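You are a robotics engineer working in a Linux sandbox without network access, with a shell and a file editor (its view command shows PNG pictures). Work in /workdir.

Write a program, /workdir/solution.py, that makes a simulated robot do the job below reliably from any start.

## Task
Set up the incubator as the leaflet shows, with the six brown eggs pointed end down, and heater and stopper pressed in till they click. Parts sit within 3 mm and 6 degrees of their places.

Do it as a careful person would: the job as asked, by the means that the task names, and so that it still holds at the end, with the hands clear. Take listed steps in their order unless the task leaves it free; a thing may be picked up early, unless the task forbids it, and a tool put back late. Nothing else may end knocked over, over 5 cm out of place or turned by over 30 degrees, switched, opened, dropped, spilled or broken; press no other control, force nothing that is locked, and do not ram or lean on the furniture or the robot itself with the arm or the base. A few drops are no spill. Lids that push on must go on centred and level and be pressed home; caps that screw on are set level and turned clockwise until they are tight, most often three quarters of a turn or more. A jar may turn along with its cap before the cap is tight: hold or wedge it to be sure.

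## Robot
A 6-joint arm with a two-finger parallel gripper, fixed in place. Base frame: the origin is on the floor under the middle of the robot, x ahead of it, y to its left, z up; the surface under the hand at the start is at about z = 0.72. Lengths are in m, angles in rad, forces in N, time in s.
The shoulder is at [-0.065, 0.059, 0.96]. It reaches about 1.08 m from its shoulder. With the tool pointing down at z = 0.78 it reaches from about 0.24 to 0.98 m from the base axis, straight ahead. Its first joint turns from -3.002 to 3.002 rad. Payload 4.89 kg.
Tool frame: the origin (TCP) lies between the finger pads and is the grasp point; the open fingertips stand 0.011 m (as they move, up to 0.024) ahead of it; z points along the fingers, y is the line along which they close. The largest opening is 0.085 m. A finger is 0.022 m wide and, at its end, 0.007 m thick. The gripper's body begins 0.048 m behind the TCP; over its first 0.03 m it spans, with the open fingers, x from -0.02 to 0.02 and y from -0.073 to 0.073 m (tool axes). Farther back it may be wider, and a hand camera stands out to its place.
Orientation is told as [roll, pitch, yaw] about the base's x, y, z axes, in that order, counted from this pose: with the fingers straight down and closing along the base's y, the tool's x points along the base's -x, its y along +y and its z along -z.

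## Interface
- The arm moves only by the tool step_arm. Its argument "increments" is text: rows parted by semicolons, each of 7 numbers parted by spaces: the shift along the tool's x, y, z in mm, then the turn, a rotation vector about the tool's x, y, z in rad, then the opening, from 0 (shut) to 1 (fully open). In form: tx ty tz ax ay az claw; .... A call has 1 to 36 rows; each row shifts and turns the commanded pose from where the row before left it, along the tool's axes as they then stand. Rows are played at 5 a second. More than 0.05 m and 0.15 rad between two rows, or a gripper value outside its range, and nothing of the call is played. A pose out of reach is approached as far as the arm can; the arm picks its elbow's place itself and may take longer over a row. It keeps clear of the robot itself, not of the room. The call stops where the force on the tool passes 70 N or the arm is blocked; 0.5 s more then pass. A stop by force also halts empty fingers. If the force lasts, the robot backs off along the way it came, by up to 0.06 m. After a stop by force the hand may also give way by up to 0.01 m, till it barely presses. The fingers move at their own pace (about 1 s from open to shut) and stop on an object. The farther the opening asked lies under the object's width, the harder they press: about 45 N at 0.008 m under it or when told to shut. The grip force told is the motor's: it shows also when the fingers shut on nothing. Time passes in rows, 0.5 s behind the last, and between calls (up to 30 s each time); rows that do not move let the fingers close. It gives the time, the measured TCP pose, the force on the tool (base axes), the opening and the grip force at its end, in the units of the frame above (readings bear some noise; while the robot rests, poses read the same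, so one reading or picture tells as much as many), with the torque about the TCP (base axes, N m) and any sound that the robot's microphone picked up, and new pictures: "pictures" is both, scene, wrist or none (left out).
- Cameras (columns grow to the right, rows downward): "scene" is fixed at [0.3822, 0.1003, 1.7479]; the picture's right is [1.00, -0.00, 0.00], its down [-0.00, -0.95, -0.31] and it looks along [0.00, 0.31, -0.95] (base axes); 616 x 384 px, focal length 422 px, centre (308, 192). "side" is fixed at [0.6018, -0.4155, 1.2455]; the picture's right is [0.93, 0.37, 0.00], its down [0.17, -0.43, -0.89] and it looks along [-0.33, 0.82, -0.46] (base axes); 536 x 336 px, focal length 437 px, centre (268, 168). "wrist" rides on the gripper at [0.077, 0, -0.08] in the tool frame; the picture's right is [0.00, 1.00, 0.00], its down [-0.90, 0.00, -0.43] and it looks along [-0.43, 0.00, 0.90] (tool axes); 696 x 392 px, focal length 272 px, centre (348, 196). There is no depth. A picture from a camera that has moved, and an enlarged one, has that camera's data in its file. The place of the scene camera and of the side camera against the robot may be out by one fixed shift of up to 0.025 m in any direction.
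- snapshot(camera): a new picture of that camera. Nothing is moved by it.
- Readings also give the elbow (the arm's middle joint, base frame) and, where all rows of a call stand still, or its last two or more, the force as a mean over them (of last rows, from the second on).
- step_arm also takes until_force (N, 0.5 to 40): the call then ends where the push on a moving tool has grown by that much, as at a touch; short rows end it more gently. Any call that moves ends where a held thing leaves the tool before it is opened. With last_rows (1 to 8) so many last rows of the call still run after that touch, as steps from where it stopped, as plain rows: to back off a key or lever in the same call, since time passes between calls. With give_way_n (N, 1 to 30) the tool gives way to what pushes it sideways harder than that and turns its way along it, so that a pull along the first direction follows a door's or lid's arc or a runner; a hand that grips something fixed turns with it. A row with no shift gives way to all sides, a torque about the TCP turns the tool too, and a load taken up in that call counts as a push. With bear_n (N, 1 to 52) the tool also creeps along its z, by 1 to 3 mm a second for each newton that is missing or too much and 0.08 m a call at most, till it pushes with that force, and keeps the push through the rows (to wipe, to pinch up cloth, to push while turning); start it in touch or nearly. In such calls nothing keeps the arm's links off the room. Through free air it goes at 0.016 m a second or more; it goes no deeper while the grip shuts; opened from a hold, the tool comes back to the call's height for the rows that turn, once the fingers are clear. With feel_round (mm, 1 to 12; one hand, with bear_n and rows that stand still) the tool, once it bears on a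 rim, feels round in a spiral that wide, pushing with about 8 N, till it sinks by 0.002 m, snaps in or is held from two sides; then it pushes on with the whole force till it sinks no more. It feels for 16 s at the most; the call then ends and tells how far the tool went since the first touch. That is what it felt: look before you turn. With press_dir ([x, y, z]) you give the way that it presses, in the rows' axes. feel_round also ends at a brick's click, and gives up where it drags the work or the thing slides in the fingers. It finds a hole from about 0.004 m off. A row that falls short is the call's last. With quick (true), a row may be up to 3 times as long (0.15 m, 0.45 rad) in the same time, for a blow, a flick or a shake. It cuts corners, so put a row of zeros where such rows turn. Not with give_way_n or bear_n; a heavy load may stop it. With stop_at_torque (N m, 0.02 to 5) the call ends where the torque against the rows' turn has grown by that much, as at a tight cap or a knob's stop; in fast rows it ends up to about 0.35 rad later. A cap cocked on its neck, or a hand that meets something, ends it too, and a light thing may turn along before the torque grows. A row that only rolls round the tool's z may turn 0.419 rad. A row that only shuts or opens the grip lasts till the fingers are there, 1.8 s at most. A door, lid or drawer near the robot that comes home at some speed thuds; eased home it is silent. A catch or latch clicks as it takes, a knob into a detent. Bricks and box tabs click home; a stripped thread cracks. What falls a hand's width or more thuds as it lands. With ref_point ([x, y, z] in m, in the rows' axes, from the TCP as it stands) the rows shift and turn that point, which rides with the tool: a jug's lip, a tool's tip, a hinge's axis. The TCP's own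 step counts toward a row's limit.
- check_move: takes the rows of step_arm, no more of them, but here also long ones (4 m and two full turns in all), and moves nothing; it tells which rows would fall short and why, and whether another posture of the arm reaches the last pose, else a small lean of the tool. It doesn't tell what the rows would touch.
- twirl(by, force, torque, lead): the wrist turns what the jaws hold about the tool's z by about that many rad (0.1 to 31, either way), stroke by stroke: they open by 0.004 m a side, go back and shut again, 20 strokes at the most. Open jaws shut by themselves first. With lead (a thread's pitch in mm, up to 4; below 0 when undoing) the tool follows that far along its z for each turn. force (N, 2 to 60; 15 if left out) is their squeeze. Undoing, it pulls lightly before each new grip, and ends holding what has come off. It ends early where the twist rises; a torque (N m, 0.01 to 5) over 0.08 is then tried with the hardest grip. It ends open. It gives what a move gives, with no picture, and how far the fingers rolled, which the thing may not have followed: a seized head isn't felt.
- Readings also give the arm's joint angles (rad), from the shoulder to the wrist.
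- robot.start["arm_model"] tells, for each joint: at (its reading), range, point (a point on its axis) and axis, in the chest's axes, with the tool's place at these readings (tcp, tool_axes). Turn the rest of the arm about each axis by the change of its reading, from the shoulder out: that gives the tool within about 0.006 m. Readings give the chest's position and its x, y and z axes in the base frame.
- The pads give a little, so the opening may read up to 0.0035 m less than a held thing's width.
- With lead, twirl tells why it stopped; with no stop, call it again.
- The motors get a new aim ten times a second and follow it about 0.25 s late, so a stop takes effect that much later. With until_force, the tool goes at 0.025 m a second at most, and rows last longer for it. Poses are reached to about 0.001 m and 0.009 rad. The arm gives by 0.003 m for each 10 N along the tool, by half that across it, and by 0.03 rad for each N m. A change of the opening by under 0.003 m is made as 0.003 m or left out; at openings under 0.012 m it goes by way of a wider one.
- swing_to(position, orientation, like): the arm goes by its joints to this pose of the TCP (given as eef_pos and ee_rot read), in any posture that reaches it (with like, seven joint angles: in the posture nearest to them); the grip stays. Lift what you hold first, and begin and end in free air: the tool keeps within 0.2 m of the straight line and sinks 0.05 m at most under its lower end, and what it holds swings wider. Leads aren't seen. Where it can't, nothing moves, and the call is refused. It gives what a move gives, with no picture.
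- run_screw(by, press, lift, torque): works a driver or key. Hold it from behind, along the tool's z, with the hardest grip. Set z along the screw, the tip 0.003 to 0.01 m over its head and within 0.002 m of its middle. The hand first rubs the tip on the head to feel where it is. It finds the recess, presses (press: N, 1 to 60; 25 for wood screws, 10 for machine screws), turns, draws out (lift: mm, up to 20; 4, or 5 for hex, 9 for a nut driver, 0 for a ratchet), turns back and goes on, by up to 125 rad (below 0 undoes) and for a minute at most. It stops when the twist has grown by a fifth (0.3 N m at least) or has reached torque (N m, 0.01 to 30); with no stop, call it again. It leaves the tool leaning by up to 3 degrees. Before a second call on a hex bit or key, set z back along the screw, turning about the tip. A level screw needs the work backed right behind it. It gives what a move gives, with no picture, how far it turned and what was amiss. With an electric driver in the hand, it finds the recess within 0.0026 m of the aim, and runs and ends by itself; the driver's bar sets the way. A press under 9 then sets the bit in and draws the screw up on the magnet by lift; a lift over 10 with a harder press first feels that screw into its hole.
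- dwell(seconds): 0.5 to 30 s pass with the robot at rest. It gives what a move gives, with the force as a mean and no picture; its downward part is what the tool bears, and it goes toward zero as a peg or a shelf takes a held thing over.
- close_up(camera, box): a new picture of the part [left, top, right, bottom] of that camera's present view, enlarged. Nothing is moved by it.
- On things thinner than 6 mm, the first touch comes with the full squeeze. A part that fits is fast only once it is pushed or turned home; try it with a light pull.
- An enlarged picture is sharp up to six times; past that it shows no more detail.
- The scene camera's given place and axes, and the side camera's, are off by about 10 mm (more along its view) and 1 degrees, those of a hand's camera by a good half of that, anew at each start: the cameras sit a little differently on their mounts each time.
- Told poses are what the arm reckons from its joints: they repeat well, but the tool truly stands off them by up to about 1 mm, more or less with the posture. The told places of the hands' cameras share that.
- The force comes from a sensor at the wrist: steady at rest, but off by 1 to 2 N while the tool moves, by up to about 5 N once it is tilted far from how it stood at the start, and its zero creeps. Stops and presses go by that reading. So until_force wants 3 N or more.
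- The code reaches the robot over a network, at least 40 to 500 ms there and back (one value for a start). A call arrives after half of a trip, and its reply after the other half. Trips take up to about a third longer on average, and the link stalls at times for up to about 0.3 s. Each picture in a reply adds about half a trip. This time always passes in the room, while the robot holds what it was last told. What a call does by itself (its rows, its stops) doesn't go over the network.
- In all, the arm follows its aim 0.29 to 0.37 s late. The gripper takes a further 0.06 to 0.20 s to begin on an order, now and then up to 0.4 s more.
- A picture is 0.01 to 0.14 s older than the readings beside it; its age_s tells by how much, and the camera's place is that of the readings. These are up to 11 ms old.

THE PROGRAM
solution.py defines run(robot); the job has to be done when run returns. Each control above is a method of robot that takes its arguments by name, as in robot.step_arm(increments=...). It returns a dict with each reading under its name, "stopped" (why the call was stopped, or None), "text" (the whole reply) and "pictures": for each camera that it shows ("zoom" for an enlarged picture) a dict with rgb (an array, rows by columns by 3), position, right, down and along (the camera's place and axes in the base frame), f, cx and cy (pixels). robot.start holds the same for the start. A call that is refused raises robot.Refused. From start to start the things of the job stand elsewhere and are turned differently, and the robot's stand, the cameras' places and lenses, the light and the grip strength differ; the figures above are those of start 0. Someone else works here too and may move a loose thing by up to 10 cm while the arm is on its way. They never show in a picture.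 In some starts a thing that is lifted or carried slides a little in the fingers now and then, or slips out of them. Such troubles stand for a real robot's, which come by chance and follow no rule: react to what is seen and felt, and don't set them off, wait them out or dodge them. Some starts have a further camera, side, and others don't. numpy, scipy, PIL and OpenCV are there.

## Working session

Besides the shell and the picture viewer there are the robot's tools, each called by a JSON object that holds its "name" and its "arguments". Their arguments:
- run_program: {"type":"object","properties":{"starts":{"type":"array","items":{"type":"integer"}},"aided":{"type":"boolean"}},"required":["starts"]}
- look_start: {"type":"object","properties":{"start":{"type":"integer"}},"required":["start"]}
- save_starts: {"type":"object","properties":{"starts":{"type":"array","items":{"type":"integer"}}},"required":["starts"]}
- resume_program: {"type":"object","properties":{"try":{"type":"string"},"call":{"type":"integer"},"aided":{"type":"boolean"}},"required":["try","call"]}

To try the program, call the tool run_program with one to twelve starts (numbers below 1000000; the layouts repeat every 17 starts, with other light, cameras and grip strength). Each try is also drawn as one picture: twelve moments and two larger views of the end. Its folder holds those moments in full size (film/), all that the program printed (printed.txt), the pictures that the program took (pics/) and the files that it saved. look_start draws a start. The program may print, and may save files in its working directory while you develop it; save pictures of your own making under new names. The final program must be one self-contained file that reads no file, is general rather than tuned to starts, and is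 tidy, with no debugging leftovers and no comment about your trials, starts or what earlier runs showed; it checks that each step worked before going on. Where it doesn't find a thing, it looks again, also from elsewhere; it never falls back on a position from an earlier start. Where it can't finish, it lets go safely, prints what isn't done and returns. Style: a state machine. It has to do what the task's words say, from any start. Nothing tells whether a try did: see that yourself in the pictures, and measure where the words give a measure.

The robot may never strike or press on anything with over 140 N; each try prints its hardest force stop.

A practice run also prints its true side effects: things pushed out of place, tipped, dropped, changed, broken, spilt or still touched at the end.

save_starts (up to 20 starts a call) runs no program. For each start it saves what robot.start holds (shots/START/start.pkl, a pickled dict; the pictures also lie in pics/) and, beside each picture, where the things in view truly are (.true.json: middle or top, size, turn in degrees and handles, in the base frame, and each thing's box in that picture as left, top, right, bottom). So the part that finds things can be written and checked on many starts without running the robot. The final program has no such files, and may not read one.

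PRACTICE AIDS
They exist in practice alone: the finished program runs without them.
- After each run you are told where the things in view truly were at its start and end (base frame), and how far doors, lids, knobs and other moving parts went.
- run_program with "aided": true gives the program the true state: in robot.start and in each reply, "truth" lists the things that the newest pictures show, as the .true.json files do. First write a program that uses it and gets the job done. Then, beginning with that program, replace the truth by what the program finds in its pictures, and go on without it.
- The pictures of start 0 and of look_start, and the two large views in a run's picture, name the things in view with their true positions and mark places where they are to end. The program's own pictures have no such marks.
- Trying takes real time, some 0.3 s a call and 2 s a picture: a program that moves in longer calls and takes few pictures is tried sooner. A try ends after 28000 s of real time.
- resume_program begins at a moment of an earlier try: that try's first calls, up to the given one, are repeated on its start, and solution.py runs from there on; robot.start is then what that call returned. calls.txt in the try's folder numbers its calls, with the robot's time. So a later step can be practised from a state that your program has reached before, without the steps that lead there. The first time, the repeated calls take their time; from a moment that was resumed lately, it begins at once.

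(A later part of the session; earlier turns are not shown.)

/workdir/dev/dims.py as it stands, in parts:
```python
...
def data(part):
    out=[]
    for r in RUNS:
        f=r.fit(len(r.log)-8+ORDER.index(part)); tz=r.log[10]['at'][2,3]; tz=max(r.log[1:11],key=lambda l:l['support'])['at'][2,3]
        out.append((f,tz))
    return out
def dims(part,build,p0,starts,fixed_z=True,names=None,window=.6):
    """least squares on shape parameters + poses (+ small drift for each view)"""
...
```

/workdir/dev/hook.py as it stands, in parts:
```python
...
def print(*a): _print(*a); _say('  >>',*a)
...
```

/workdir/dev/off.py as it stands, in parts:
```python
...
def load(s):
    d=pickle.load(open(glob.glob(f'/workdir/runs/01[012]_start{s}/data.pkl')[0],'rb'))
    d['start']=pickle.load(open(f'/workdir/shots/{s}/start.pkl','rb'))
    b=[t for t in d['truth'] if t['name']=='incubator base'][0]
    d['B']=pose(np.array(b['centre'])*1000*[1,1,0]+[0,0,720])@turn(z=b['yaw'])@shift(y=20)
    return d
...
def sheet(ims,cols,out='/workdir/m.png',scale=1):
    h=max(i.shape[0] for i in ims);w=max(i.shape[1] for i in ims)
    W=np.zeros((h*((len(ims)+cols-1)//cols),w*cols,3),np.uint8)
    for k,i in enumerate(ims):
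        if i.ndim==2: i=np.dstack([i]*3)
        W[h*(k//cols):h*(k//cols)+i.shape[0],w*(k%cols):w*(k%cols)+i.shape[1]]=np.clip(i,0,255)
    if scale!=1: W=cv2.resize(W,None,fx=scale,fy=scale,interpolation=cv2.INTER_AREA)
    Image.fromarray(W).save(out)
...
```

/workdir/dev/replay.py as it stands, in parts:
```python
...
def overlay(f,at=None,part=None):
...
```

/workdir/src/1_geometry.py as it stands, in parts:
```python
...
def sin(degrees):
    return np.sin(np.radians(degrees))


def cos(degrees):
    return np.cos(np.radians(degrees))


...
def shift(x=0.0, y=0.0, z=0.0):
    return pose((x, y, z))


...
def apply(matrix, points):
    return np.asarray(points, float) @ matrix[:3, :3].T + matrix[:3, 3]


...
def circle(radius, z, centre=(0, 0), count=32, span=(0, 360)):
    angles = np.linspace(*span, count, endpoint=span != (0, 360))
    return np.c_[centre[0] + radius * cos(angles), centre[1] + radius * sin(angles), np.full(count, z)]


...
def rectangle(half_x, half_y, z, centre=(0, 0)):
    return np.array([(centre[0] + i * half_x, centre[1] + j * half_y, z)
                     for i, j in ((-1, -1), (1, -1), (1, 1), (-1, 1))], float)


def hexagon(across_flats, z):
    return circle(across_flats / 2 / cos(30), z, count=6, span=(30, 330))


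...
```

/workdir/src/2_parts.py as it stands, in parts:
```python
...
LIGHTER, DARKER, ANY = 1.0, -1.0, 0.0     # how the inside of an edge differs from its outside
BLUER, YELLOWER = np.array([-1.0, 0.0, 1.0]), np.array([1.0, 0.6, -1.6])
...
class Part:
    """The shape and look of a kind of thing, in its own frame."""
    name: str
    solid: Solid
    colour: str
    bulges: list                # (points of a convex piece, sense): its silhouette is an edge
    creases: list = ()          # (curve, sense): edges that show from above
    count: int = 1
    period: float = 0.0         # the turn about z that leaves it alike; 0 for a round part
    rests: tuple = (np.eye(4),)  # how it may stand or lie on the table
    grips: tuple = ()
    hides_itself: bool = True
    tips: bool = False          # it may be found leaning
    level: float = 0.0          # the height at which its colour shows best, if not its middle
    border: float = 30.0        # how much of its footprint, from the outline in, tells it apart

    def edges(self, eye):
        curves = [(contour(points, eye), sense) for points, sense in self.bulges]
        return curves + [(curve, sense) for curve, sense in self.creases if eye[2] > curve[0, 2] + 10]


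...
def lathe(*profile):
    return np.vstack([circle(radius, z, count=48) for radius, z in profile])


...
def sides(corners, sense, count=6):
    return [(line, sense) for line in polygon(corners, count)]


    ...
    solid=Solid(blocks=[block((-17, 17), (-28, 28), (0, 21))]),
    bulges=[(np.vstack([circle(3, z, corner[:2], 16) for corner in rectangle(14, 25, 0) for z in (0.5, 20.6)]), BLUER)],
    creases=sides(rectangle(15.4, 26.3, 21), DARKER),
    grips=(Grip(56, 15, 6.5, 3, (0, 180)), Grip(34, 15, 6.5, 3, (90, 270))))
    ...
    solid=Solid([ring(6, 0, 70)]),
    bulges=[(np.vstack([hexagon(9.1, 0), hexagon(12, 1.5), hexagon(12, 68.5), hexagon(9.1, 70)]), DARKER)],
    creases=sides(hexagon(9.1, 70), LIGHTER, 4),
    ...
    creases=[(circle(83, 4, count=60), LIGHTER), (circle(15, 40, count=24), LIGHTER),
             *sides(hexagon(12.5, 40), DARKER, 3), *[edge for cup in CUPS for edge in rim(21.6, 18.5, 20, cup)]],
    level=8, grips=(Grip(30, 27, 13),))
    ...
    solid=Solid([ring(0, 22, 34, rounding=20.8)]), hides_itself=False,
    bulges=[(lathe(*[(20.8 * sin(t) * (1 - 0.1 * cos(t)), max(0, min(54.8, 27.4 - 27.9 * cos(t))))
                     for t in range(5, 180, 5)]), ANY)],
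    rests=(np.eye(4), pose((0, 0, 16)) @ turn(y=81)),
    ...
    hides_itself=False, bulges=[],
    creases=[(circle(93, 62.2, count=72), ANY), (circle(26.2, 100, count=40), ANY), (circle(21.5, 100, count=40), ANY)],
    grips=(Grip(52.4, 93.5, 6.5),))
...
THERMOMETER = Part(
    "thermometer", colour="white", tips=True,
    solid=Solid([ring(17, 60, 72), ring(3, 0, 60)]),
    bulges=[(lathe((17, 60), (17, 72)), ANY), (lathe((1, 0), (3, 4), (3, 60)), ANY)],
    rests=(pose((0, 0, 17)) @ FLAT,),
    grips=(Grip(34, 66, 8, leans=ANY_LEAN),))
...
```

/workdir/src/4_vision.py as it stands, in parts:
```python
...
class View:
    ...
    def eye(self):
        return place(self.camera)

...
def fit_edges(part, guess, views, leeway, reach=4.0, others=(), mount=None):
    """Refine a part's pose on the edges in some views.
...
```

```bash
cd /workdir && cat src/8_job.py dev/hook.py dev/replay.py dev/off.py dev/dims.py dev/t_plan.py dev/t_survey.py
```

```text
# ------------------------------------------------------------------- the state machine

class State(Enum):
    FIND_BASE = auto()
    CALIBRATE = auto()
    SURVEY = auto()
    CHOOSE = auto()
    INSPECT = auto()
    GRASP = auto()
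    SET_ASIDE = auto()
    CARRY = auto()
    INSERT = auto()
    RELEASE = auto()
    PRESS = auto()
    VERIFY = auto()
    RECOVER = auto()
    FINISH = auto()
    DONE = auto()


class Trouble(Exception):
    """A move did not go as planned."""


class GiveUp(Exception):
    """The job cannot be finished."""


GOOD_SUPPORT = 0.5
MOST_TRIES = 8


class Job:
    """One method for each state; each returns the state that follows."""

    def __init__(self, robot):
        self.robot = robot
        self.hand = Hand(robot)
        self.eye = Eye(robot, self.hand)
        self.bench = self.planner = None
        self.tries = Counter()
        self.barred = []            # tool poses that have failed for the part in work
        self.step = self.thing = self.hold = self.goal = None
        self.held = None            # the thing's pose in the tool's frame while it is held
        self.views = []

    def run(self):
        state = State.FIND_BASE
        while state is not State.DONE:
            try:
                state = getattr(self, state.name.lower())()
            except (Trouble, self.robot.Refused) as trouble:
                print(f"{state.name.lower()}: {trouble}")
                self.count("troubles", 40)
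                state = State.RECOVER

    def count(self, what, most):
        """Count a try and return how many went before it."""
        self.tries[what] += 1
        if self.tries[what] > most:
            raise GiveUp(f"too many tries ({what})")
        return self.tries[what] - 1

    # moving

    def go(self, *stops, **options):
        motion = self.hand.move(*stops, **options)
        if motion is not Motion.ARRIVED:
            raise Trouble(f"a move ended early ({motion.name.lower()})")

    def travel(self, goal):
        carried = self.thing if self.held is not None else None
        opening = max(self.hand.asked, self.hand.opening)
        self.go(*self.planner.route(self.hand.aim, goal, opening, carried, self.held))

    def look_from(self, point, distance, heading=None, slant=0.0, lean=0.0):
        heading = self.hand.arm.heading(point) if heading is None else heading
        if self.held is None:
            self.hand.asked = FULL_OPENING
        self.travel(self.planner.within_reach(self.eye.looking_at(point, distance, heading, slant, lean), FULL_OPENING))

    def close_up(self, part, at, margin=10.0):
        corners = apply(at, part.solid.corners)
        return self.eye.close_up(np.vstack([corners + offset for offset in margin * np.vstack([np.eye(3), -np.eye(3)])]))

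    def free_seats(self):
        host = self.bench.of_kind(self.step.host, seated=True)[0]
        taken = self.bench.of_kind(self.step.part, seated=True)
        return [host.at @ seat for seat in self.step.seats
                if all(norm(place(host.at @ seat) - place(thing.at)) > 15 for thing in taken)]

    # finding the way about

    def find_base(self):
        """Take the likeliest yellow ring in the cameras' views, go there and make sure of it."""
        attempt = self.count("base", 6)
        if attempt:
            heading = self.hand.arm.heading(place(self.hand.pose)) + (35 if attempt % 4 in (1, 0) else -35) * attempt
            self.go(self.eye.looking_at(np.array([550 * cos(heading), 550 * sin(heading), TABLE_HEIGHT]), 430, heading))
        scene = self.robot.snapshot(camera="scene")["pictures"]["scene"]
        table = shift(z=TABLE_HEIGHT)
        finds = [find for view in (View(scene, told_frame(scene)), self.eye.snapshot())
                 for find in islice(Chart([view], table, (-300, 1050), (-800, 1000), USUAL_WOOD).candidates(BASE), 1)]
        if not finds:
            return State.FIND_BASE
        self.set_base(max(finds, key=lambda find: find[0])[1][0])
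        self.look_from(self.bench.base.middle, 330)
        view = self.eye.snapshot()
        chart = Chart([view], self.bench.frame, (-250, 250), (-250, 250), USUAL_WOOD)
        for _, guesses in islice(chart.candidates(BASE), 2):
            fit = best_fit(BASE, guesses, [view], (15, 15, 0.5, 5), 12)
            if fit.support > FAIR_SUPPORT:
                self.set_base(pose((*place(fit.at)[:2], TABLE_HEIGHT)) @ turn(z=yaw(fit.at)))
                return State.CALIBRATE
        return State.FIND_BASE

    def set_base(self, at):
        self.bench = Bench(at)
        self.planner = Planner(self.hand.arm, self.bench)

    def calibrate(self):
        """Measure the base and the camera's true mount together, from four sides."""
        guess = self.bench.base.at
        middle, views = apply(guess, (0, -15, 30)), []
        for swivel, slant, lean in ((0, 12, 0), (0, 38, 22), (70, -8, -18), (-70, -8, -18)):
            self.look_from(middle, 300, self.hand.arm.heading(middle) + swivel, slant, lean)
            views.append(self.close_up(BASE, guess))
        fits = []
        for along in (0, -7, 7, -14, 14):
            fit = Fit(guess, mount=self.eye.mount @ shift(z=along))
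            for reach in (28, 3):
                fit = fit_edges(BASE, fit.at, views, (20, 8, 0.2, 10), reach, mount=fit.mount)
            fits.append(fit)
        fit = max(fits, key=lambda fit: fit.support)
        if fit.support < 0.75:
            return State.FIND_BASE
        self.eye.mount = fit.mount
        self.set_base(fit.at)
        return State.SURVEY

    def survey(self):
        """Look over the whole table, each time from other places, and take stock."""
        across = (-50, 10, -100)[self.count("surveys", 25) % 3]
        spots = [apply(self.bench.frame, (along, across, 0)) for along in (170, -30, -230, -430)]
        views = []
        for spot in sorted(spots, key=lambda spot: norm(spot - min(spots[0], spots[-1], key=self.distance))):
            self.look_from(spot, 360, yaw(self.bench.frame))
            views.append(self.eye.snapshot())
        if self.bench.outline is None:
            self.bench.learn_table(views)
        self.bench.take_stock(views, self.thing if self.held is not None else None)
        return State.CHOOSE if self.held is None else State.CARRY

    def distance(self, point):
        return norm(point - place(self.hand.pose))

    def choose(self):
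        """The leaflet's first step that is not done, and a loose part for it."""
        self.step = next((step for step in STEPS if len(self.bench.of_kind(step.part, True)) < step.part.count), None)
        if self.step is None:
            return State.FINISH
        part = self.step.part
        self.count(f"{part.name} {len(self.bench.of_kind(part, True)) + 1}", MOST_TRIES)
        loose = self.bench.of_kind(part, seated=False)
        if not loose:
            return State.SURVEY
        self.thing = min(loose, key=lambda thing: (self.tries[thing], tilt(thing.at) < 45, self.distance(thing.middle)))
        self.tries[self.thing] += 1
        return State.INSPECT

    # taking a part

    def inspect(self):
        """Measure the part from above and choose how to take it."""
        thing, part = self.thing, self.thing.part
        self.look_from(thing.middle, 170 + part.solid.radius, slant=-6)
        whole = self.eye.snapshot()
        if self.bench.shows_stranger(whole, thing.middle):
            print(f"something has changed near the {part.name}")
            if self.tries[thing] == 1 and not self.count(("stranger", part, self.tries["seated"]), 99):
                return State.SURVEY
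        self.views = [self.close_up(part, thing.at), whole]
        fit = self.bench.measure(thing, self.views)
        if fit.support < GOOD_SUPPORT:
            print(f"the {part.name} is not where it was")
            return State.SURVEY
        thing.at = fit.at
        self.hold = self.planner.best_hold(thing, self.step, self.free_seats(), self.barred)
        if self.hold is None:
            raise GiveUp(f"no way to take the {part.name}")
        return State.GRASP

    def grasp(self):
        """Go in, look once more, close the fingers and lift."""
        thing, hold, hand = self.thing, self.hold, self.hand
        tool = thing.at @ hold.tool
        if not hand.can_reach(backed(tool), tool, raised(tool, 50)):
            self.barred.append(tool)
            return State.INSPECT
        hand.asked = hold.opening
        self.travel(backed(tool))
        self.views = [self.views[0], self.close_up(thing.part, thing.at)]
        fit = self.bench.measure(thing, self.views)
        if fit.support < GOOD_SUPPORT:
            print(f"the {thing.part.name} is not where it was")
            return State.SURVEY
        wanted, thing.at = tool, fit.at
        tool = thing.at @ hold.tool @ turn(z=0)
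        self.go(backed(tool, 32), step=12)
        if hand.move(tool, step=5, until_force=6) is not Motion.ARRIVED:
            self.barred.append(tool)
            raise Trouble(f"the fingers met something at the {thing.part.name}")
        hand.centre(tool)
        hand.grip(hold.grip.width - hold.grip.squeeze)
        if hand.squeeze < 5 or abs(hand.opening - hold.grip.width + 1.5) > 3.5:
            raise Trouble(f"the fingers did not close on the {thing.part.name}")
        self.held = inv(hand.pose) @ thing.at
        self.held = shift(y=-apply(self.held, (0, 0, hold.grip.height))[1]) @ self.held
        self.measure_held()
        self.go(raised(hand.aim, 30), step=6)
        return State.CARRY

    def measure_held(self, view=None):
        """See how the part lies in the fingers now."""
        part, at = self.thing.part, self.hand.pose @ self.held
        view = view or self.close_up(part, at, margin=6)
        fit = best_fit(part, [at], [view], (2, 2, 3, 3), 5, turns=(0,))
        if fit.support > GOOD_SUPPORT:
            self.held = inv(self.hand.pose) @ fit.at
        return fit

    # setting it in

    def carry(self):
        thing, step = self.thing, self.step
        _, self.goal = self.planner.best_seat(thing, self.held, self.hold.grip, step, self.free_seats(), self.barred)
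        if self.goal is None:
            raise GiveUp(f"no way to set the {thing.part.name} in")
        tool = self.goal @ inv(self.held)
        if not self.hand.can_reach(raised(tool, step.depth + 40), tool):
            self.barred.append(tool)
            return State.CARRY
        self.travel(raised(tool, step.depth + HOVER + 8))
        return State.INSERT

    def insert(self):
        """Line the part up with its seat by sight and lower it in by touch."""
        step, hand = self.step, self.hand
        host = self.bench.of_kind(step.host, seated=True)[0]
        for nudge in ((0, 0), (0, 0), (1.2, 0), (-0.6, 1), (-0.6, -1)):
            self.measure_held()
            view = self.eye.snapshot()
            view.hand.append((step.part.solid, hand.pose @ self.held))
            fit = fit_edges(host.part, host.at, [view], (2, 0.2, 0.05, 0.5), 3, self.bench.bodies(host, self.thing))
            goal = shift(*nudge) @ (fit.at @ inv(host.at) if fit.support > GOOD_SUPPORT else np.eye(4)) @ self.goal
            tool = goal @ inv(self.held)
            stop = self.planner.lowest_release(self.thing, goal, self.held, self.hold.grip.width + 8)
            hand.centre(raised(tool, step.depth + 3), place(self.held))
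            error = place(hand.aim) - place(raised(tool, step.depth + 3))
            tool = pose(error) @ tool
            end = stop or -1.0
            rows = [*np.arange(step.depth + 2, step.depth - 3, -1.0), *np.arange(step.depth - 4, end + 3, -3.0),
                    *np.arange(end + 3, end - 0.1, -1.0)]
            motion = hand.follow([raised(tool, height) for height in rows], until_force=8)
            if motion in (Motion.LOST, Motion.SHORT):
                raise Trouble(f"a move ended early ({motion.name.lower()})")
            height = (hand.pose @ self.held)[2, 3] - goal[2, 3]
            print(f"lowered to {height:.1f}, stop {stop}, {motion.name}, {hand.force}")
            if step.clicks and height < step.depth - 0.5:
                hand.follow([hand.aim] * 10, bear_n=45, press_dir=list(-hand.aim[2, :3]))
                print("pressed to", (hand.pose @ self.held)[2, 3] - goal[2, 3], hand.force, hand.clicks)
                hand.move(raised(hand.aim, 0), step=3)
                return State.RELEASE
            if height < stop + 1.5:
                return State.RELEASE
            self.go(raised(tool, step.depth + HOVER), step=5)
        raise Trouble(f"the {step.part.name} does not go in")

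    def release(self):
        hand = self.hand
        self.thing.at, self.held = hand.pose @ self.held, None
        hand.grip(self.hold.grip.width + 8)
        self.go(backed(hand.aim), step=8)
        return State.VERIFY

    def verify(self):
        """See from two places that the part sits in its seat."""
        thing, part = self.thing, self.thing.part
        views = [self.close_up(part, self.goal)]
        self.look_from(thing.middle, 170 + part.solid.radius, slant=-6)
        views.append(self.close_up(part, self.goal))
        fit = best_fit(part, [self.goal], views, (3, 3, 3, 3), 5, self.bench.bodies(thing), turns=(0,))
        error = inv(self.goal) @ fit.at
        print(f"{part.name} sits {place(error).round(1)} off, tilt {tilt(error):.1f} yaw {yaw(error):.1f}, support {fit.support:.2f}")
        thing.at, thing.seated = fit.at if fit.support > GOOD_SUPPORT else self.goal, True
        self.barred = []
        self.tries["seated"] += 1
        return State.CHOOSE

    def recover(self):
        raise GiveUp("trouble")

    def finish(self):
        self.look_from(self.bench.base.middle, 380)
        return State.DONE


def run(robot):
    try:
        Job(robot).run()
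    except GiveUp as reason:
        print("gave up:", reason)


# ---- dev only
import pickle as _pk, time as _tm, traceback as _tb
np.set_printoptions(precision=2,suppress=True,linewidth=200)
_LOG=[]; _VIEWS={}; _CUR={'state':'','t':0,'n':0,'truth':{}}
def _say(*a):
    open('log.txt','a').write(' '.join(str(x) for x in a)+'\n')
def _vkey(v):
    if not hasattr(v,'_k'):
        v._k=len(_VIEWS); _VIEWS[v._k]=dict(png=cv2.imencode('.png',v.rgb.astype(np.uint8))[1],f=v.focal,cx=v.centre[0]+.5,cy=v.centre[1]+.5,frame=v.frame)
    _VIEWS[v._k].update(camera=v.camera,hand=[(s.rings,s.blocks,a) for s,a in v.hand]); return v._k
_depth=[0]
def _wrapfit(fn,name):
    def g(part,guess,views,leeway,reach=4.0,others=(),**k):
        _depth[0]+=1
        try: f=fn(part,guess,views,leeway,reach,others,**k)
        finally: _depth[0]-=1
        if _depth[0]==0:
            g0=guess[0] if isinstance(guess,list) else guess
            _LOG.append(dict(state=_CUR['state'],part=part.name,guess=guess,views=[_vkey(v) for v in views],leeway=leeway,reach=reach,others=[(s.rings,s.blocks,a) for s,a in others],at=f.at,support=f.support,n=_CUR['n']))
            if _CUR['state'] not in('survey',):
                _say(f'   fit#{len(_LOG)-1} {part.name} sup {f.support:.2f} seen {f.seen:.2f} at',apply(f.at,part.solid.middle),'moved',apply(f.at,part.solid.middle)-apply(g0,part.solid.middle),f'tilt {tilt(f.at):.1f} turned',turn_vector(f.at@inv(g0)))
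        return f
    return g
fit_edges=_wrapfit(fit_edges,'fit'); best_fit=_wrapfit(best_fit,'best')
class _Spy:
    def __init__(s,r): s._r=r; s.start=r.start; s.Refused=r.Refused
    def __getattr__(s,name):
        def call(**k):
            r=getattr(s._r,name)(**k); _CUR['n']+=1
            if 'time' in r: _CUR['t']=r['time']
            if name=='step_arm':
                odd=[l for l in r['text'].split('\n') if not l.startswith(('time','eef_pos','ee_rot','force:','wrist_torque','gripper_width','finger_force','joint angles','elbow','chest','mean force'))]
                opts={a:b for a,b in k.items() if a!='increments'}
                if r['stopped'] or opts or any(w in r['text'] for w in('sound','click','thud','reach')): _say(f"   call{_CUR['n']} t{r['time']:.0f}",opts,'pos',1000*np.array(r['eef_pos']),'F',r['force'],f"w{1000*r['gripper_width']:.1f}/{r['finger_force']:.0f}",'|'.join(odd)[:400])
            return r
        return call
def _states():
    for st in State:
        n=st.name.lower()
        if hasattr(Job,n):
            def mk(fn,n):
                def g(self):
                    _CUR['state']=n; _say(f"{n.upper()} call{_CUR['n']} t{_CUR['t']:.0f}",self.thing.part.name if self.thing else '',f'w{self.hand.opening:.1f}/{self.hand.squeeze:.0f}',(f'lean{self.hold.lean} o{self.hold.opening} g{self.hold.grip.width}/{self.hold.grip.depth}' if n=='grasp' else ''))
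                    return fn(self)
                return g
            setattr(Job,n,mk(getattr(Job,n),n))
_states(); _run=run; _print=print
def print(*a): _print(*a); _say('  >>',*a)
def run(robot):
    try: _run(_Spy(robot))
    except Exception: print(_tb.format_exc())
    finally: _pk.dump((_LOG,_VIEWS),open('fits.pkl','wb'))
exec(open('/workdir/dev/off.py').read())
PARTS={p.name:p for p in [*NAMES.values(),HOOP,LEAFLET]}
def solid_of(r,b): return Solid(r,b)
class Run:
    def __init__(s,name):
        s.dir=sorted(glob.glob(f'/workdir/runs/*{name}'))[-1]; s.log,s.raw=pickle.load(open(s.dir+'/fits.pkl','rb'))
    def view(s,k):
        r=s.raw[k]; v=View(dict(r,rgb=cv2.imdecode(r['png'],1)),r['frame'],hand=[(solid_of(a,b),c) for a,b,c in r['hand']]); v.camera=r['camera']; return v
    def fit(s,i):
        f=dict(s.log[i]); f['views']=[s.view(k) for k in f['views']]; f['others']=[(solid_of(a,b),c) for a,b,c in f['others']]; f['part']=PARTS[f['part']]; return types.SimpleNamespace(**f)
def overlay(f,at=None,part=None):
    part=part or f.part; at=f.at if at is None else at; ims=[]
    for v in f.views:
        im=v.rgb.astype(np.uint8).copy(); t=Trace(part,at,v,f.others)
        if len(t.points):
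            t.match(at,.5); miss,_=t.misses(apply(at,t.points)); ok=(t.weights>0)&(abs(miss)<max(.35,.8/t.scale))
            for p,o in zip(t.pixels,ok): cv2.circle(im,(int(round(p[0]*16)),int(round(p[1]*16))),20,(0,255,0) if o else (255,0,0),-1,cv2.LINE_AA,4)
        ims.append(im)
    return ims
if __name__=='__main__' and len(sys.argv)>2 and sys.argv[0].endswith('replay.py'):
    r=Run(sys.argv[1]); ims=[im for i in sys.argv[2:] for im in overlay(r.fit(int(i)))]
    sheet(ims,2 if len(ims)<=4 else 3,scale=1 if len(ims)<=4 else .8)
# offline harness: python3 -c "exec(open('dev/off.py').read()); ..."
import glob, pickle, json, time, sys, types
exec(''.join(open(f).read() for f in sorted(glob.glob('/workdir/src/[0-9]*.py'))))
from PIL import Image
np.set_printoptions(precision=2,suppress=True,linewidth=200)
NAMES={'incubator base':BASE,'blue water pot':POT,'stem thermometer':THERMOMETER,'brown egg':EGG,'clear dome':DOME,'white egg carrier':CARRIER,'black drive shaft':SHAFT,'yellow heater':HEATER,'blue filler stopper':STOPPER,'wooden egg stand':STAND,'incubator parts board':BOARD}
def load(s):
    d=pickle.load(open(glob.glob(f'/workdir/runs/01[012]_start{s}/data.pkl')[0],'rb'))
    d['start']=pickle.load(open(f'/workdir/shots/{s}/start.pkl','rb'))
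    b=[t for t in d['truth'] if t['name']=='incubator base'][0]
    d['B']=pose(np.array(b['centre'])*1000*[1,1,0]+[0,0,720])@turn(z=b['yaw'])@shift(y=20)
    return d
def views_of(d,tag,mount):
    return [View(l,l['frame'],mount,[(gripper(round(l['opening'])),l['hand'])]) for l in d['log'] if l['tag']==tag]
def draw(view,things,colour=(0,255,0),img=None,others=(),k=1):
    img=cv2.resize(view.rgb.astype(np.uint8),None,fx=k,fy=k,interpolation=cv2.INTER_CUBIC) if img is None else img
    for part,at in things:
        t=Trace(part,at,view,others)
        for p in (view.project(apply(at,t.points))+.5)*k-.5: cv2.circle(img,(int(round(p[0]*16)),int(round(p[1]*16))),12,colour,-1,cv2.LINE_AA,4)
    return img
def sheet(ims,cols,out='/workdir/m.png',scale=1):
    h=max(i.shape[0] for i in ims);w=max(i.shape[1] for i in ims)
    W=np.zeros((h*((len(ims)+cols-1)//cols),w*cols,3),np.uint8)
    for k,i in enumerate(ims):
        if i.ndim==2: i=np.dstack([i]*3)
        W[h*(k//cols):h*(k//cols)+i.shape[0],w*(k%cols):w*(k%cols)+i.shape[1]]=np.clip(i,0,255)
    if scale!=1: W=cv2.resize(W,None,fx=scale,fy=scale,interpolation=cv2.INTER_AREA)
    Image.fromarray(W).save(out)
def cal_of(d):
    if d['start'] is load14['start'] if False else False: pass
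    return d['base'],d['mount']
def true_things(d):
    out=[]
    for t in d['truth']:
        if t['name'] not in NAMES: continue
        p=NAMES[t['name']]; c=1000*np.array(t['centre']); h=1000*t['size'][2]
        if p is BASE: at=d['B']
        elif t['tilt']<20: at=pose(c-[0,0,h/2])@turn(z=t['yaw'])
        else: at=None
        out.append((p,c,at,t))
    return out
exec(open('dev/replay.py').read())
from scipy.optimize import least_squares
from dataclasses import replace
ORDER=(POT,SHAFT,CARRIER,EGG,DOME,HEATER,THERMOMETER,STOPPER)
RUNS=[Run('014_start14'),Run('014_start4')]
def data(part):
    out=[]
    for r in RUNS:
        f=r.fit(len(r.log)-8+ORDER.index(part)); tz=r.log[10]['at'][2,3]; tz=max(r.log[1:11],key=lambda l:l['support'])['at'][2,3]
        out.append((f,tz))
    return out
def dims(part,build,p0,starts,fixed_z=True,names=None,window=.6):
    """least squares on shape parameters + poses (+ small drift for each view)"""
    D=data(part); p=np.array(p0,float); ats=list(starts)
    for it in range(5):
        P=build(p); items=[]
        for j,(f,tz) in enumerate(D):
            for v in f.views:
                t=Trace(P,ats[j],v,f.others)
                if len(t.points)<8: continue
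                t.match(ats[j],window*(1.6 if it==0 else 1))
                eye=apply(inv(ats[j]),v.eye); allp=np.vstack([c for c,_ in P.edges(eye)])
                idx=[int(np.argmin(norm(allp-q,axis=1))) for q in t.points]
                J=[]
                for k in range(len(p)):
                    q=p.copy(); q[k]+=.1; pp=np.vstack([c for c,_ in build(q).edges(eye)])
                    # signed distance of the old points from the new curves, along the normals
                    px=v.project(apply(ats[j],pp)); ci=np.concatenate([[n]*len(c) for n,(c,_) in enumerate(P.edges(eye))])
                    d=np.array([((px[ci==ci[i]]-t.pixels[m])[np.argmin(norm(px[ci==ci[i]]-t.pixels[m],axis=1))])@t.normals[m] for m,i in enumerate(idx)])
                    J.append(d/t.scale/.1)
                items.append((j,t,np.array(J).T))
        n=len(p)+6*len(D)+3*len(items); A=[];y=[]
        for m,(j,t,J) in enumerate(items):
            w=apply(ats[j],t.points); miss,sl=t.misses(w); R=np.zeros((len(w),n)); R[:,:len(p)]=J
            o=len(p)+6*j; R[:,o:o+3]=sl; R[:,o+3:o+6]=np.cross(w-place(ats[j]),sl); o=len(p)+6*len(D)+3*m; R[:,o:o+3]=sl
            wt=np.sqrt(t.weights/(1+(miss/.35)**2))/.15; A.append(R*wt[:,None]); y.append(-miss*wt)
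        pri=np.r_[[1/2.]*len(p),([.1,.1,1e3,1e4,1e4,3] if fixed_z else [.1,.1,.1,3,3,3])*len(D),[1/.15]*3*len(items)]
        x=np.linalg.lstsq(np.vstack(A+[np.diag(pri)]),np.r_[np.concatenate(y),np.zeros(n)],rcond=None)[0]
        p=p+x[:len(p)]
        for j in range(len(D)):
            o=len(p)+6*j; ats[j]=pose(place(ats[j])+x[o:o+3],(turn(*np.degrees(x[o+3:o+6]))@ats[j])[:3,:3])
    print(part.name,dict(zip(names or range(len(p)),p.round(2).tolist())),[ (apply(a,part.solid.middle).round(1),round(tilt(a),1)) for a in ats])
    return build(p),ats,D
def upright(part,zs=(0,0)):
    return [pose((*apply(f.at,part.solid.middle)[:2],tz+z))@turn(z=yaw(f.at)) for (f,tz),z in zip(data(part),zs)]
exec(open('dev/off.py').read())
PARTS={p.name:p for p in [*NAMES.values(),HOOP,LEAFLET]}
benches=pickle.load(open('dev/benches.pkl','rb'))
for s in map(int,sys.argv[1:]):
    d=load(s); fr,wood,outline,ths=benches[s]; b=Bench(fr); b.outline=outline
    b.things+= [Thing(PARTS[n],at) for n,at in ths[1:]]
    for t in b.things:
        if tilt(t.at)<20 and t.part is not HEATER:
            m=t.middle; t.at=pose(m-t.part.solid.middle*[0,0,1])@turn(z=yaw(t.at)) if t.part.tips else t.at
    pl=Planner(Arm(d['start']),b); out=[]; t0=time.time()
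    for step in STEPS:
        host=b.of_kind(step.host,True)[0]
        for n in range(step.part.count):
            seats=[host.at@x for x in step.seats if all(norm(place(host.at@x)-place(t.at))>10 for t in b.of_kind(step.part,True))]
            th=max(b.of_kind(step.part,False),key=lambda t:tilt(t.at)//30)
            h=pl.best_hold(th,step,seats,[])
            if h is None: out.append(f'{step.part.name} NONE'); th.at=seats[0]; th.seated=True; continue
            tool=th.at@h.tool; g=b.gaps(pl.hand_points(tool,h.opening),th)
            c,goal=pl.best_seat(th,inv(h.tool),h.grip,step,seats,[]); t2=goal@h.tool
            lo=pl.lowest_release(th,goal,inv(h.tool),h.grip.width+8)
            roll=lambda t:round(pl.arm.lean_and_twist(t)[1]-pl.arm.heading(place(t)))
            if h.lean or g.min()<5 or c>4 or lo>0 or abs(roll(tool))>100: out.append(f'{step.part.name[-6:]} lean{h.lean} tilt{180-tilt(tool):.0f} roll{roll(tool)}/{roll(t2)} gap{g.min():.1f} o{h.opening-h.grip.width:.0f} c{c:.1f} lo{lo}')
            th.at=goal; th.seated=True
    print(s,f'{time.time()-t0:.1f}s',' | '.join(out))
exec(open('dev/off.py').read())
benches={}
for s in range(17):
    d=load(s); vs=views_of(d,'survey',d['mount']); T=true_things(d); t0=time.time()
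    b=Bench(d['base']); b.learn_table(vs); b.take_stock(vs); msg=[]
    for part in SEARCH_ORDER:
        got=b.of_kind(part,False)
        if len(got)!=part.count: msg.append(f'{part.name} {len(got)}')
        for th in got:
            tr=[(norm(th.middle-c),t) for p,c,at,t in T if p is part]
            if tr:
                e,t=min(tr,key=lambda x:x[0])
                if e>3.5 or abs(tilt(th.at)-t['tilt'])>8: msg.append(f"{part.name} e{e:.1f} tilt {tilt(th.at):.0f}/{t['tilt']}")
    L=b.of_kind(LEAFLET,False)
    print(s,f'{time.time()-t0:.1f}s',b.outline[:,0].min(0).round(),b.outline[:,0].max(0).round(),[(apply(inv(b.frame),place(l.at)).round(),round(yaw(inv(b.frame)@l.at))) for l in L],msg)
    benches[s]=(b.frame,b.wood,b.outline,[(t.part.name,t.at) for t in b.things])
pickle.dump(benches,open('dev/benches.pkl','wb'))
```

View /workdir/start0/pics/000_scene.png

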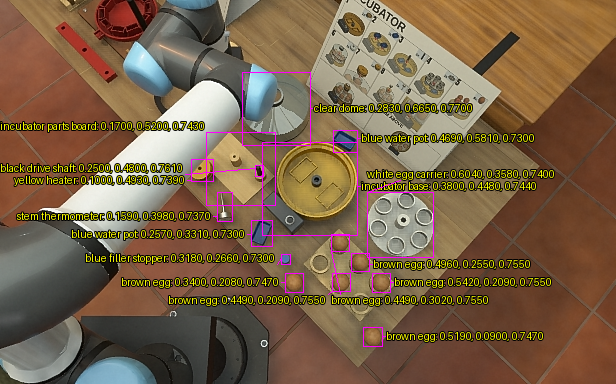

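```bash
cd /workdir && ls runs | tail -8 && cat runs/013_start15/log.txt | cut -c1-220 | tail -40; cat shots/0/pics/*scene.true.json | python3 -c "
import json,sys
d=json.load(sys.stdin)
d=d if isinstance(d,list) else d['things']
for t in d: print({k:v for k,v in t.items() if k!='box'})" | cut -c1-260
```

```text
012_start13
012_start14
012_start15
012_start16
012_start9
013_start15
014_start14
014_start4
   fit#4 base sup 0.95 seen 0.99 at [415.12 553.47 743.37] moved [ 0.01  0.01 -0.01] tilt 0.1 turned [-0.03  0.01  0.01]
   fit#5 base sup 0.95 seen 0.99 at [415.12 553.47 743.36] moved [10.56 -3.78 -0.64] tilt 0.1 turned [-0.11  0.01 -0.68]
   fit#6 base sup 0.95 seen 0.99 at [415.12 553.47 743.37] moved [0.   0.   0.02] tilt 0.1 turned [-0.03  0.01  0.01]
   fit#7 base sup 0.29 seen 0.99 at [413.76 553.77 736.02] moved [ 9.21 -3.48 -7.98] tilt 0.4 turned [-0.41  0.07 -0.97]
   fit#8 base sup 0.64 seen 0.98 at [415.27 553.78 739.78] moved [1.51 0.   3.76] tilt 0.7 turned [-0.21  0.3   0.41]
   fit#9 base sup 0.73 seen 0.98 at [413.94 553.08 744.71] moved [ 9.39 -4.17  0.71] tilt 0.1 turned [ 0.12 -0.02 -1.42]
   fit#10 base sup 0.95 seen 0.99 at [415.11 553.45 743.38] moved [ 1.17  0.37 -1.33] tilt 0.1 turned [-0.2   0.02  0.7 ]
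SURVEY call12 t20  w85.3/0 
CHOOSE call20 t32  w85.3/0 
INSPECT call20 t32 water pot w85.3/0 
   fit#48 water pot sup 0.91 seen 0.70 at [216.28 469.05 730.08] moved [ 0.6  -2.12 -1.68] tilt 5.4 turned [  5.63 -10.83   1.53]
GRASP call23 t43 water pot w85.3/0 lean0 o70 g56/6.5
   fit#49 water pot sup 0.90 seen 0.82 at [216.62 469.61 729.74] moved [ 0.33  0.56 -0.34] tilt 0.3 turned [ 3.69 -4.4  -0.06]
   call28 t51 {'until_force': 6} pos [216.7 468.7 747.3] F [0.2, 0.4, 0.4] w70.4/0 joints allow a turn about the tool's z of: [2.967, -2.967]
   fit#50 water pot sup 0.96 seen 0.82 at [216.95 471.01 728.43] moved [ 0.38  1.37 -1.31] tilt 2.5 turned [ 0.52 -2.14 -1.55]
CARRY call33 t57 water pot w56.1/17 
INSERT call35 t61 water pot w56.1/17 
   fit#51 water pot sup 0.97 seen 0.74 at [464.3  533.24 763.15] moved [ 0.33 -0.13 -0.07] tilt 1.4 turned [1.27 0.21 1.26]
   fit#52 base sup 0.97 seen 0.59 at [415.66 553.64 743.48] moved [0.54 0.17 0.1 ] tilt 0.1 turned [ 0.03  0.02 -0.  ]
   call39 t66 {'until_force': 8} pos [462.1 534.4 766. ] F [-0.2, 0.3, -0.3] w56.1/18 joints allow a turn about the tool's z of: [1.571, -4.538]|stopped in row 9: the force on the tool changed by as much as was asked; th
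  >> lowered to 4.9, stop 0.0, TOUCHED, [-0.2  0.3 -0.3]
   fit#53 water pot sup 0.94 seen 0.74 at [463.71 534.15 755.35] moved [0.   0.02 0.18] tilt 0.9 turned [0.64 0.65 0.12]
   fit#54 base sup 0.96 seen 0.59 at [415.36 553.86 743.43] moved [0.24 0.39 0.05] tilt 0.1 turned [ 0.01  0.03 -0.02]
   call44 t71 {'until_force': 8} pos [462.  534.5 765.7] F [0.2, 0.7, 0.5] w56.1/18 joints allow a turn about the tool's z of: [1.571, -4.538]|stopped in row 9: the force on the tool changed by as much as was asked; the 
  >> lowered to 4.8, stop 0.0, TOUCHED, [0.2 0.7 0.5]
   fit#55 water pot sup 0.95 seen 0.74 at [463.47 533.83 755.59] moved [-0.03  0.01  0.11] tilt 0.6 turned [0.37 0.62 0.08]
   fit#56 base sup 0.96 seen 0.58 at [414.99 553.49 743.5 ] moved [-0.14  0.01  0.13] tilt 0.1 turned [ 0.02  0.03 -0.02]
   call49 t77 {'until_force': 8} pos [462.1 534.7 765.8] F [-0.5, 1.2, 0.9] w56.1/18 joints allow a turn about the tool's z of: [1.396, -4.538]|stopped in row 9: the force on the tool changed by as much as was asked; the
  >> lowered to 5.0, stop 0.0, TOUCHED, [-0.5  1.2  0.9]
   fit#57 water pot sup 0.91 seen 0.75 at [464.49 533.68 755.17] moved [ 0.29 -0.21 -0.25] tilt 0.3 turned [0.36 0.07 0.37]
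   fit#58 base sup 0.96 seen 0.58 at [415.39 553.54 743.5 ] moved [0.26 0.07 0.12] tilt 0.1 turned [ 0.02  0.04 -0.02]
   call54 t83 {'until_force': 8} pos [461.1 535.9 766. ] F [0.3, 0.4, 1.2] w56.1/18 joints allow a turn about the tool's z of: [1.396, -4.538]|stopped in row 9: the force on the tool changed by as much as was asked; the 
  >> lowered to 5.0, stop 0.0, TOUCHED, [0.3 0.4 1.2]
   fit#59 water pot sup 0.92 seen 0.75 at [462.34 534.4  755.3 ] moved [0.03 0.   0.01] tilt 0.4 turned [ 0.13 -0.12  0.32]
   fit#60 base sup 0.97 seen 0.57 at [415.27 553.42 743.5 ] moved [ 0.15 -0.05  0.12] tilt 0.1 turned [ 0.02  0.03 -0.01]
   call59 t88 {'until_force': 8} pos [460.4 533.9 766.1] F [-0.2, 1.0, 0.7] w56.1/18 joints allow a turn about the tool's z of: [1.396, -4.538]|stopped in row 9: the force on the tool changed by as much as was asked; the
  >> lowered to 5.1, stop 0.0, TOUCHED, [-0.2  1.   0.7]
  >> insert: the water pot does not go in
RECOVER call60 t89 water pot w56.1/18 
  >> gave up: trouble
{'name': 'incubator base', 'centre': [0.38, 0.448, 0.744], 'size': [0.2, 0.24, 0.048], 'yaw': -45.0, 'tilt': 0, 'foot_top_z': [0.72, 0.768]}
{'name': 'blue water pot', 'centre': [0.257, 0.331, 0.73], 'size': [0.034, 0.056, 0.021], 'yaw': 159.0, 'tilt': 0, 'foot_top_z': [0.72, 0.741]}
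{'name': 'blue water pot', 'centre': [0.469, 0.581, 0.73], 'size': [0.034, 0.056, 0.021], 'yaw': -123.0, 'tilt': 0, 'foot_top_z': [0.72, 0.741]}
{'name': 'stem thermometer', 'centre': [0.159, 0.398, 0.737], 'size': [0.034, 0.034, 0.072], 'yaw': 11.0, 'tilt': 90, 'foot_top_z': [0.72, 0.754]}
{'name': 'brown egg', 'centre': [0.34, 0.208, 0.747], 'size': [0.042, 0.041, 0.054], 'yaw': 118.0, 'tilt': 0, 'foot_top_z': [0.72, 0.775]}
{'name': 'brown egg', 'centre': [0.449, 0.302, 0.755], 'size': [0.042, 0.041, 0.054], 'yaw': -45.0, 'tilt': 0, 'foot_top_z': [0.728, 0.782]}
{'name': 'clear dome', 'centre': [0.283, 0.665, 0.77], 'size': [0.186, 0.186, 0.1], 'yaw': -45.0, 'tilt': 0, 'foot_top_z': [0.72, 0.82]}
{'name': 'brown egg', 'centre': [0.496, 0.255, 0.755], 'size': [0.042, 0.041, 0.054], 'yaw': -45.0, 'tilt': 0, 'foot_top_z': [0.728, 0.782]}
{'name': 'brown egg', 'centre': [0.519, 0.09, 0.747], 'size': [0.042, 0.041, 0.054], 'yaw': 28.0, 'tilt': 0, 'foot_top_z': [0.72, 0.775]}
{'name': 'white egg carrier', 'centre': [0.604, 0.358, 0.74], 'size': [0.166, 0.166, 0.04], 'yaw': -46.0, 'tilt': 0, 'foot_top_z': [0.72, 0.76]}
{'name': 'brown egg', 'centre': [0.542, 0.209, 0.755], 'size': [0.042, 0.041, 0.054], 'yaw': -45.0, 'tilt': 0, 'foot_top_z': [0.728, 0.782]}
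{'name': 'black drive shaft', 'centre': [0.25, 0.48, 0.761], 'size': [0.012, 0.014, 0.07], 'yaw': -45.0, 'tilt': 0, 'foot_top_z': [0.726, 0.796]}
{'name': 'brown egg', 'centre': [0.449, 0.209, 0.755], 'size': [0.042, 0.041, 0.054], 'yaw': -45.0, 'tilt': 0, 'foot_top_z': [0.728, 0.782]}
{'name': 'yellow heater', 'centre': [0.1, 0.493, 0.739], 'size': [0.056, 0.056, 0.032], 'yaw': -11.0, 'tilt': 12, 'foot_top_z': [0.716, 0.763]}
{'name': 'blue filler stopper', 'centre': [0.318, 0.266, 0.73], 'size': [0.022, 0.022, 0.021], 'yaw': -126.0, 'tilt': 0, 'foot_top_z': [0.72, 0.741]}
{'name': 'incubator parts board', 'centre': [0.17, 0.52, 0.743], 'size': [0.22, 0.11, 0.046], 'yaw': -45.0, 'tilt': 0, 'foot_top_z': [0.72, 0.766]}
```

```bash
cd /workdir && python3 - <<'E'
import re
s=open('src/2_parts.py').read()
s=s.replace('''    bulges=[(np.vstack([circle(3, z, corner[:2], 16) for corner in rectangle(14, 25, 0) for z in (0.5, 20.6)]), BLUER)],
    creases=sides(rectangle(15.4, 26.3, 21), DARKER),''','''    bulges=[(np.vstack([circle(radius, z, corner[:2], 16) for corner in rectangle(13.05, 23.95, 0)
                        for radius, z in ((3.4, 0.2), (3.9, 20.8))]), BLUER)],
    creases=sides(rectangle(15.2, 26.15, 20.95), DARKER),''')
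s=s.replace("hexagon(9.1, 0), hexagon(12, 1.5), hexagon(12, 68.5), hexagon(9.1, 70)","hexagon(9.1, 0), hexagon(11.9, 2), hexagon(11.9, 68), hexagon(9.1, 70)")
s=s.replace("*sides(hexagon(12.5, 40), DARKER, 3), *[edge for cup","*sides(hexagon(12.25, 40), DARKER, 3), *[edge for cup")
s=s.replace('''lathe(*[(20.8 * sin(t) * (1 - 0.1 * cos(t)), max(0, min(54.8, 27.4 - 27.9 * cos(t))))
                     for t in range(5, 180, 5)])''','''lathe(*[(20.76 * sin(t) * (1 - 0.12 * cos(t)), max(0, 26.65 - 28.32 * cos(t)))
                     for t in range(5, 180, 5)])''')
s=s.replace("creases=[(circle(93, 62.2, count=72), ANY), (circle(26.2, 100, count=40), ANY), (circle(21.5, 100, count=40), ANY)]",
 "creases=[(circle(radius, z, count=count), ANY) for radius, z, count in ((93, 62, 72), (26.15, 99.8, 40), (21.4, 99.8, 40))]")
open('src/2_parts.py','w').write(s)
E
cat > /tmp/t.py <<'E'
exec(open('dev/dims.py').read())
D=data(THERMOMETER)
ims=[v.rgb for f,tz in D for v in f.views]
print(len(ims),[f.support for f,_ in D])
sheet(ims[:12],4,scale=.55)
E
python3 /tmp/t.py
```

```text
12 [np.float64(0.528169014084507), np.float64(0.8746518105849582)]
```

View /workdir/m.png

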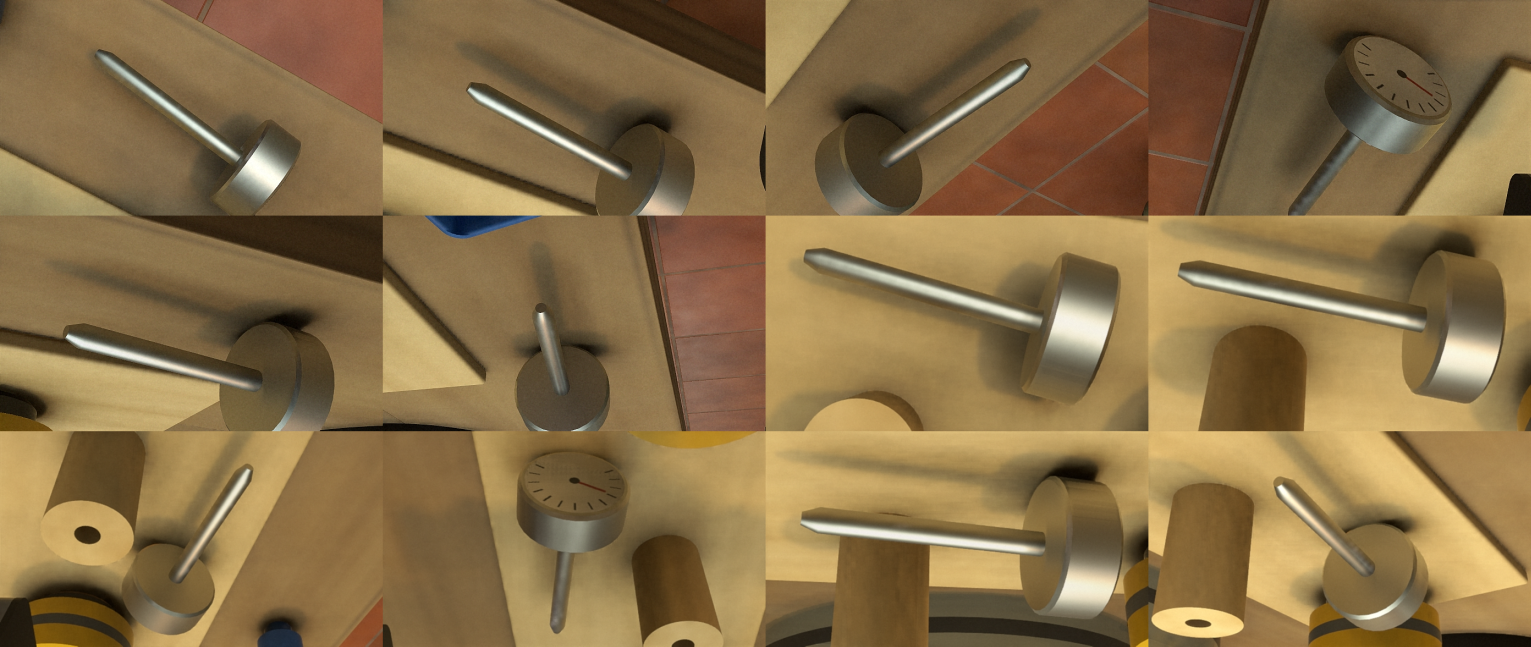

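```bash
cd /workdir && python3 - <<'E'
s=open('src/2_parts.py').read()
s=s.replace('''    creases: list = ()          # (curve, sense): edges that show from above
''','''    creases: list = ()          # (curve, sense): edges that show from above
    seams: list = ()            # (curve, sense): edges that show from all round
''')
s=s.replace("return curves + [(curve, sense) for curve, sense in self.creases if eye[2] > curve[0, 2] + 10]","return [*curves, *self.seams, *[(curve, sense) for curve, sense in self.creases if eye[2] > curve[0, 2] + 10]]")
open('src/2_parts.py','w').write(s)
E
cat > /tmp/t.py <<'E'
exec(open('dev/dims.py').read())
def build(p):
    R,z0,z1,rs,rt,zt,ch,rd=p
    return replace(THERMOMETER,bulges=[(lathe((R-ch,z0),(R,z0+ch),(R,z1-ch),(R-ch,z1)),ANY),(lathe((rt,0),(rs,zt),(rs,z0)),ANY)],
       seams=[(circle(R,z0+ch),ANY),(circle(R,z1-ch),ANY)],creases=[(circle(rd,z1),ANY)])
p0=[17,60,72,3,1.5,5,1,15.5]
D=data(THERMOMETER); P=build(p0); st=[]
for f,tz in D:
    fs=[fit_edges(P,f.at@shift(z=d),f.views,(5,3,4,.1),5,f.others) for d in (-12,-6,0,6,12)]
    print([round(x.support,2) for x in fs]); st.append(max(fs,key=lambda x:x.support).at)
P,ats,D=dims(THERMOMETER,build,p0,st,fixed_z=False,names='R z0 z1 rs rt zt ch rd'.split())
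print([tz for f,tz in D],[apply(a,(0,0,66)) for a in ats])
ims=[im for (f,tz),a in zip(D,ats) for im in overlay(f,a,P)]
sheet([ims[i] for i in (0,3,4,6,9,10)],3,scale=.7)
E
python3 /tmp/t.py
```

```text
[np.float64(0.29), np.float64(0.45), np.float64(0.36), np.float64(0.53), np.float64(0.57)]
[np.float64(0.5), np.float64(0.72), np.float64(0.74), np.float64(0.73), np.float64(0.49)]
thermometer {'R': 16.93, 'z0': 58.01, 'z1': 71.43, 'rs': 2.87, 'rt': 1.53, 'zt': 3.85, 'ch': 0.64, 'rd': 15.72} [(array([ 88.4, 538.1, 735.4]), np.float64(87.4)), (array([287.6, 503.6, 742.2]), np.float64(89.9))]
[np.float64(720.0913661714964), np.float64(718.7105205983792)] [array([ 71.2 , 562.64, 736.74]), array([269.71, 527.7 , 742.27])]
```

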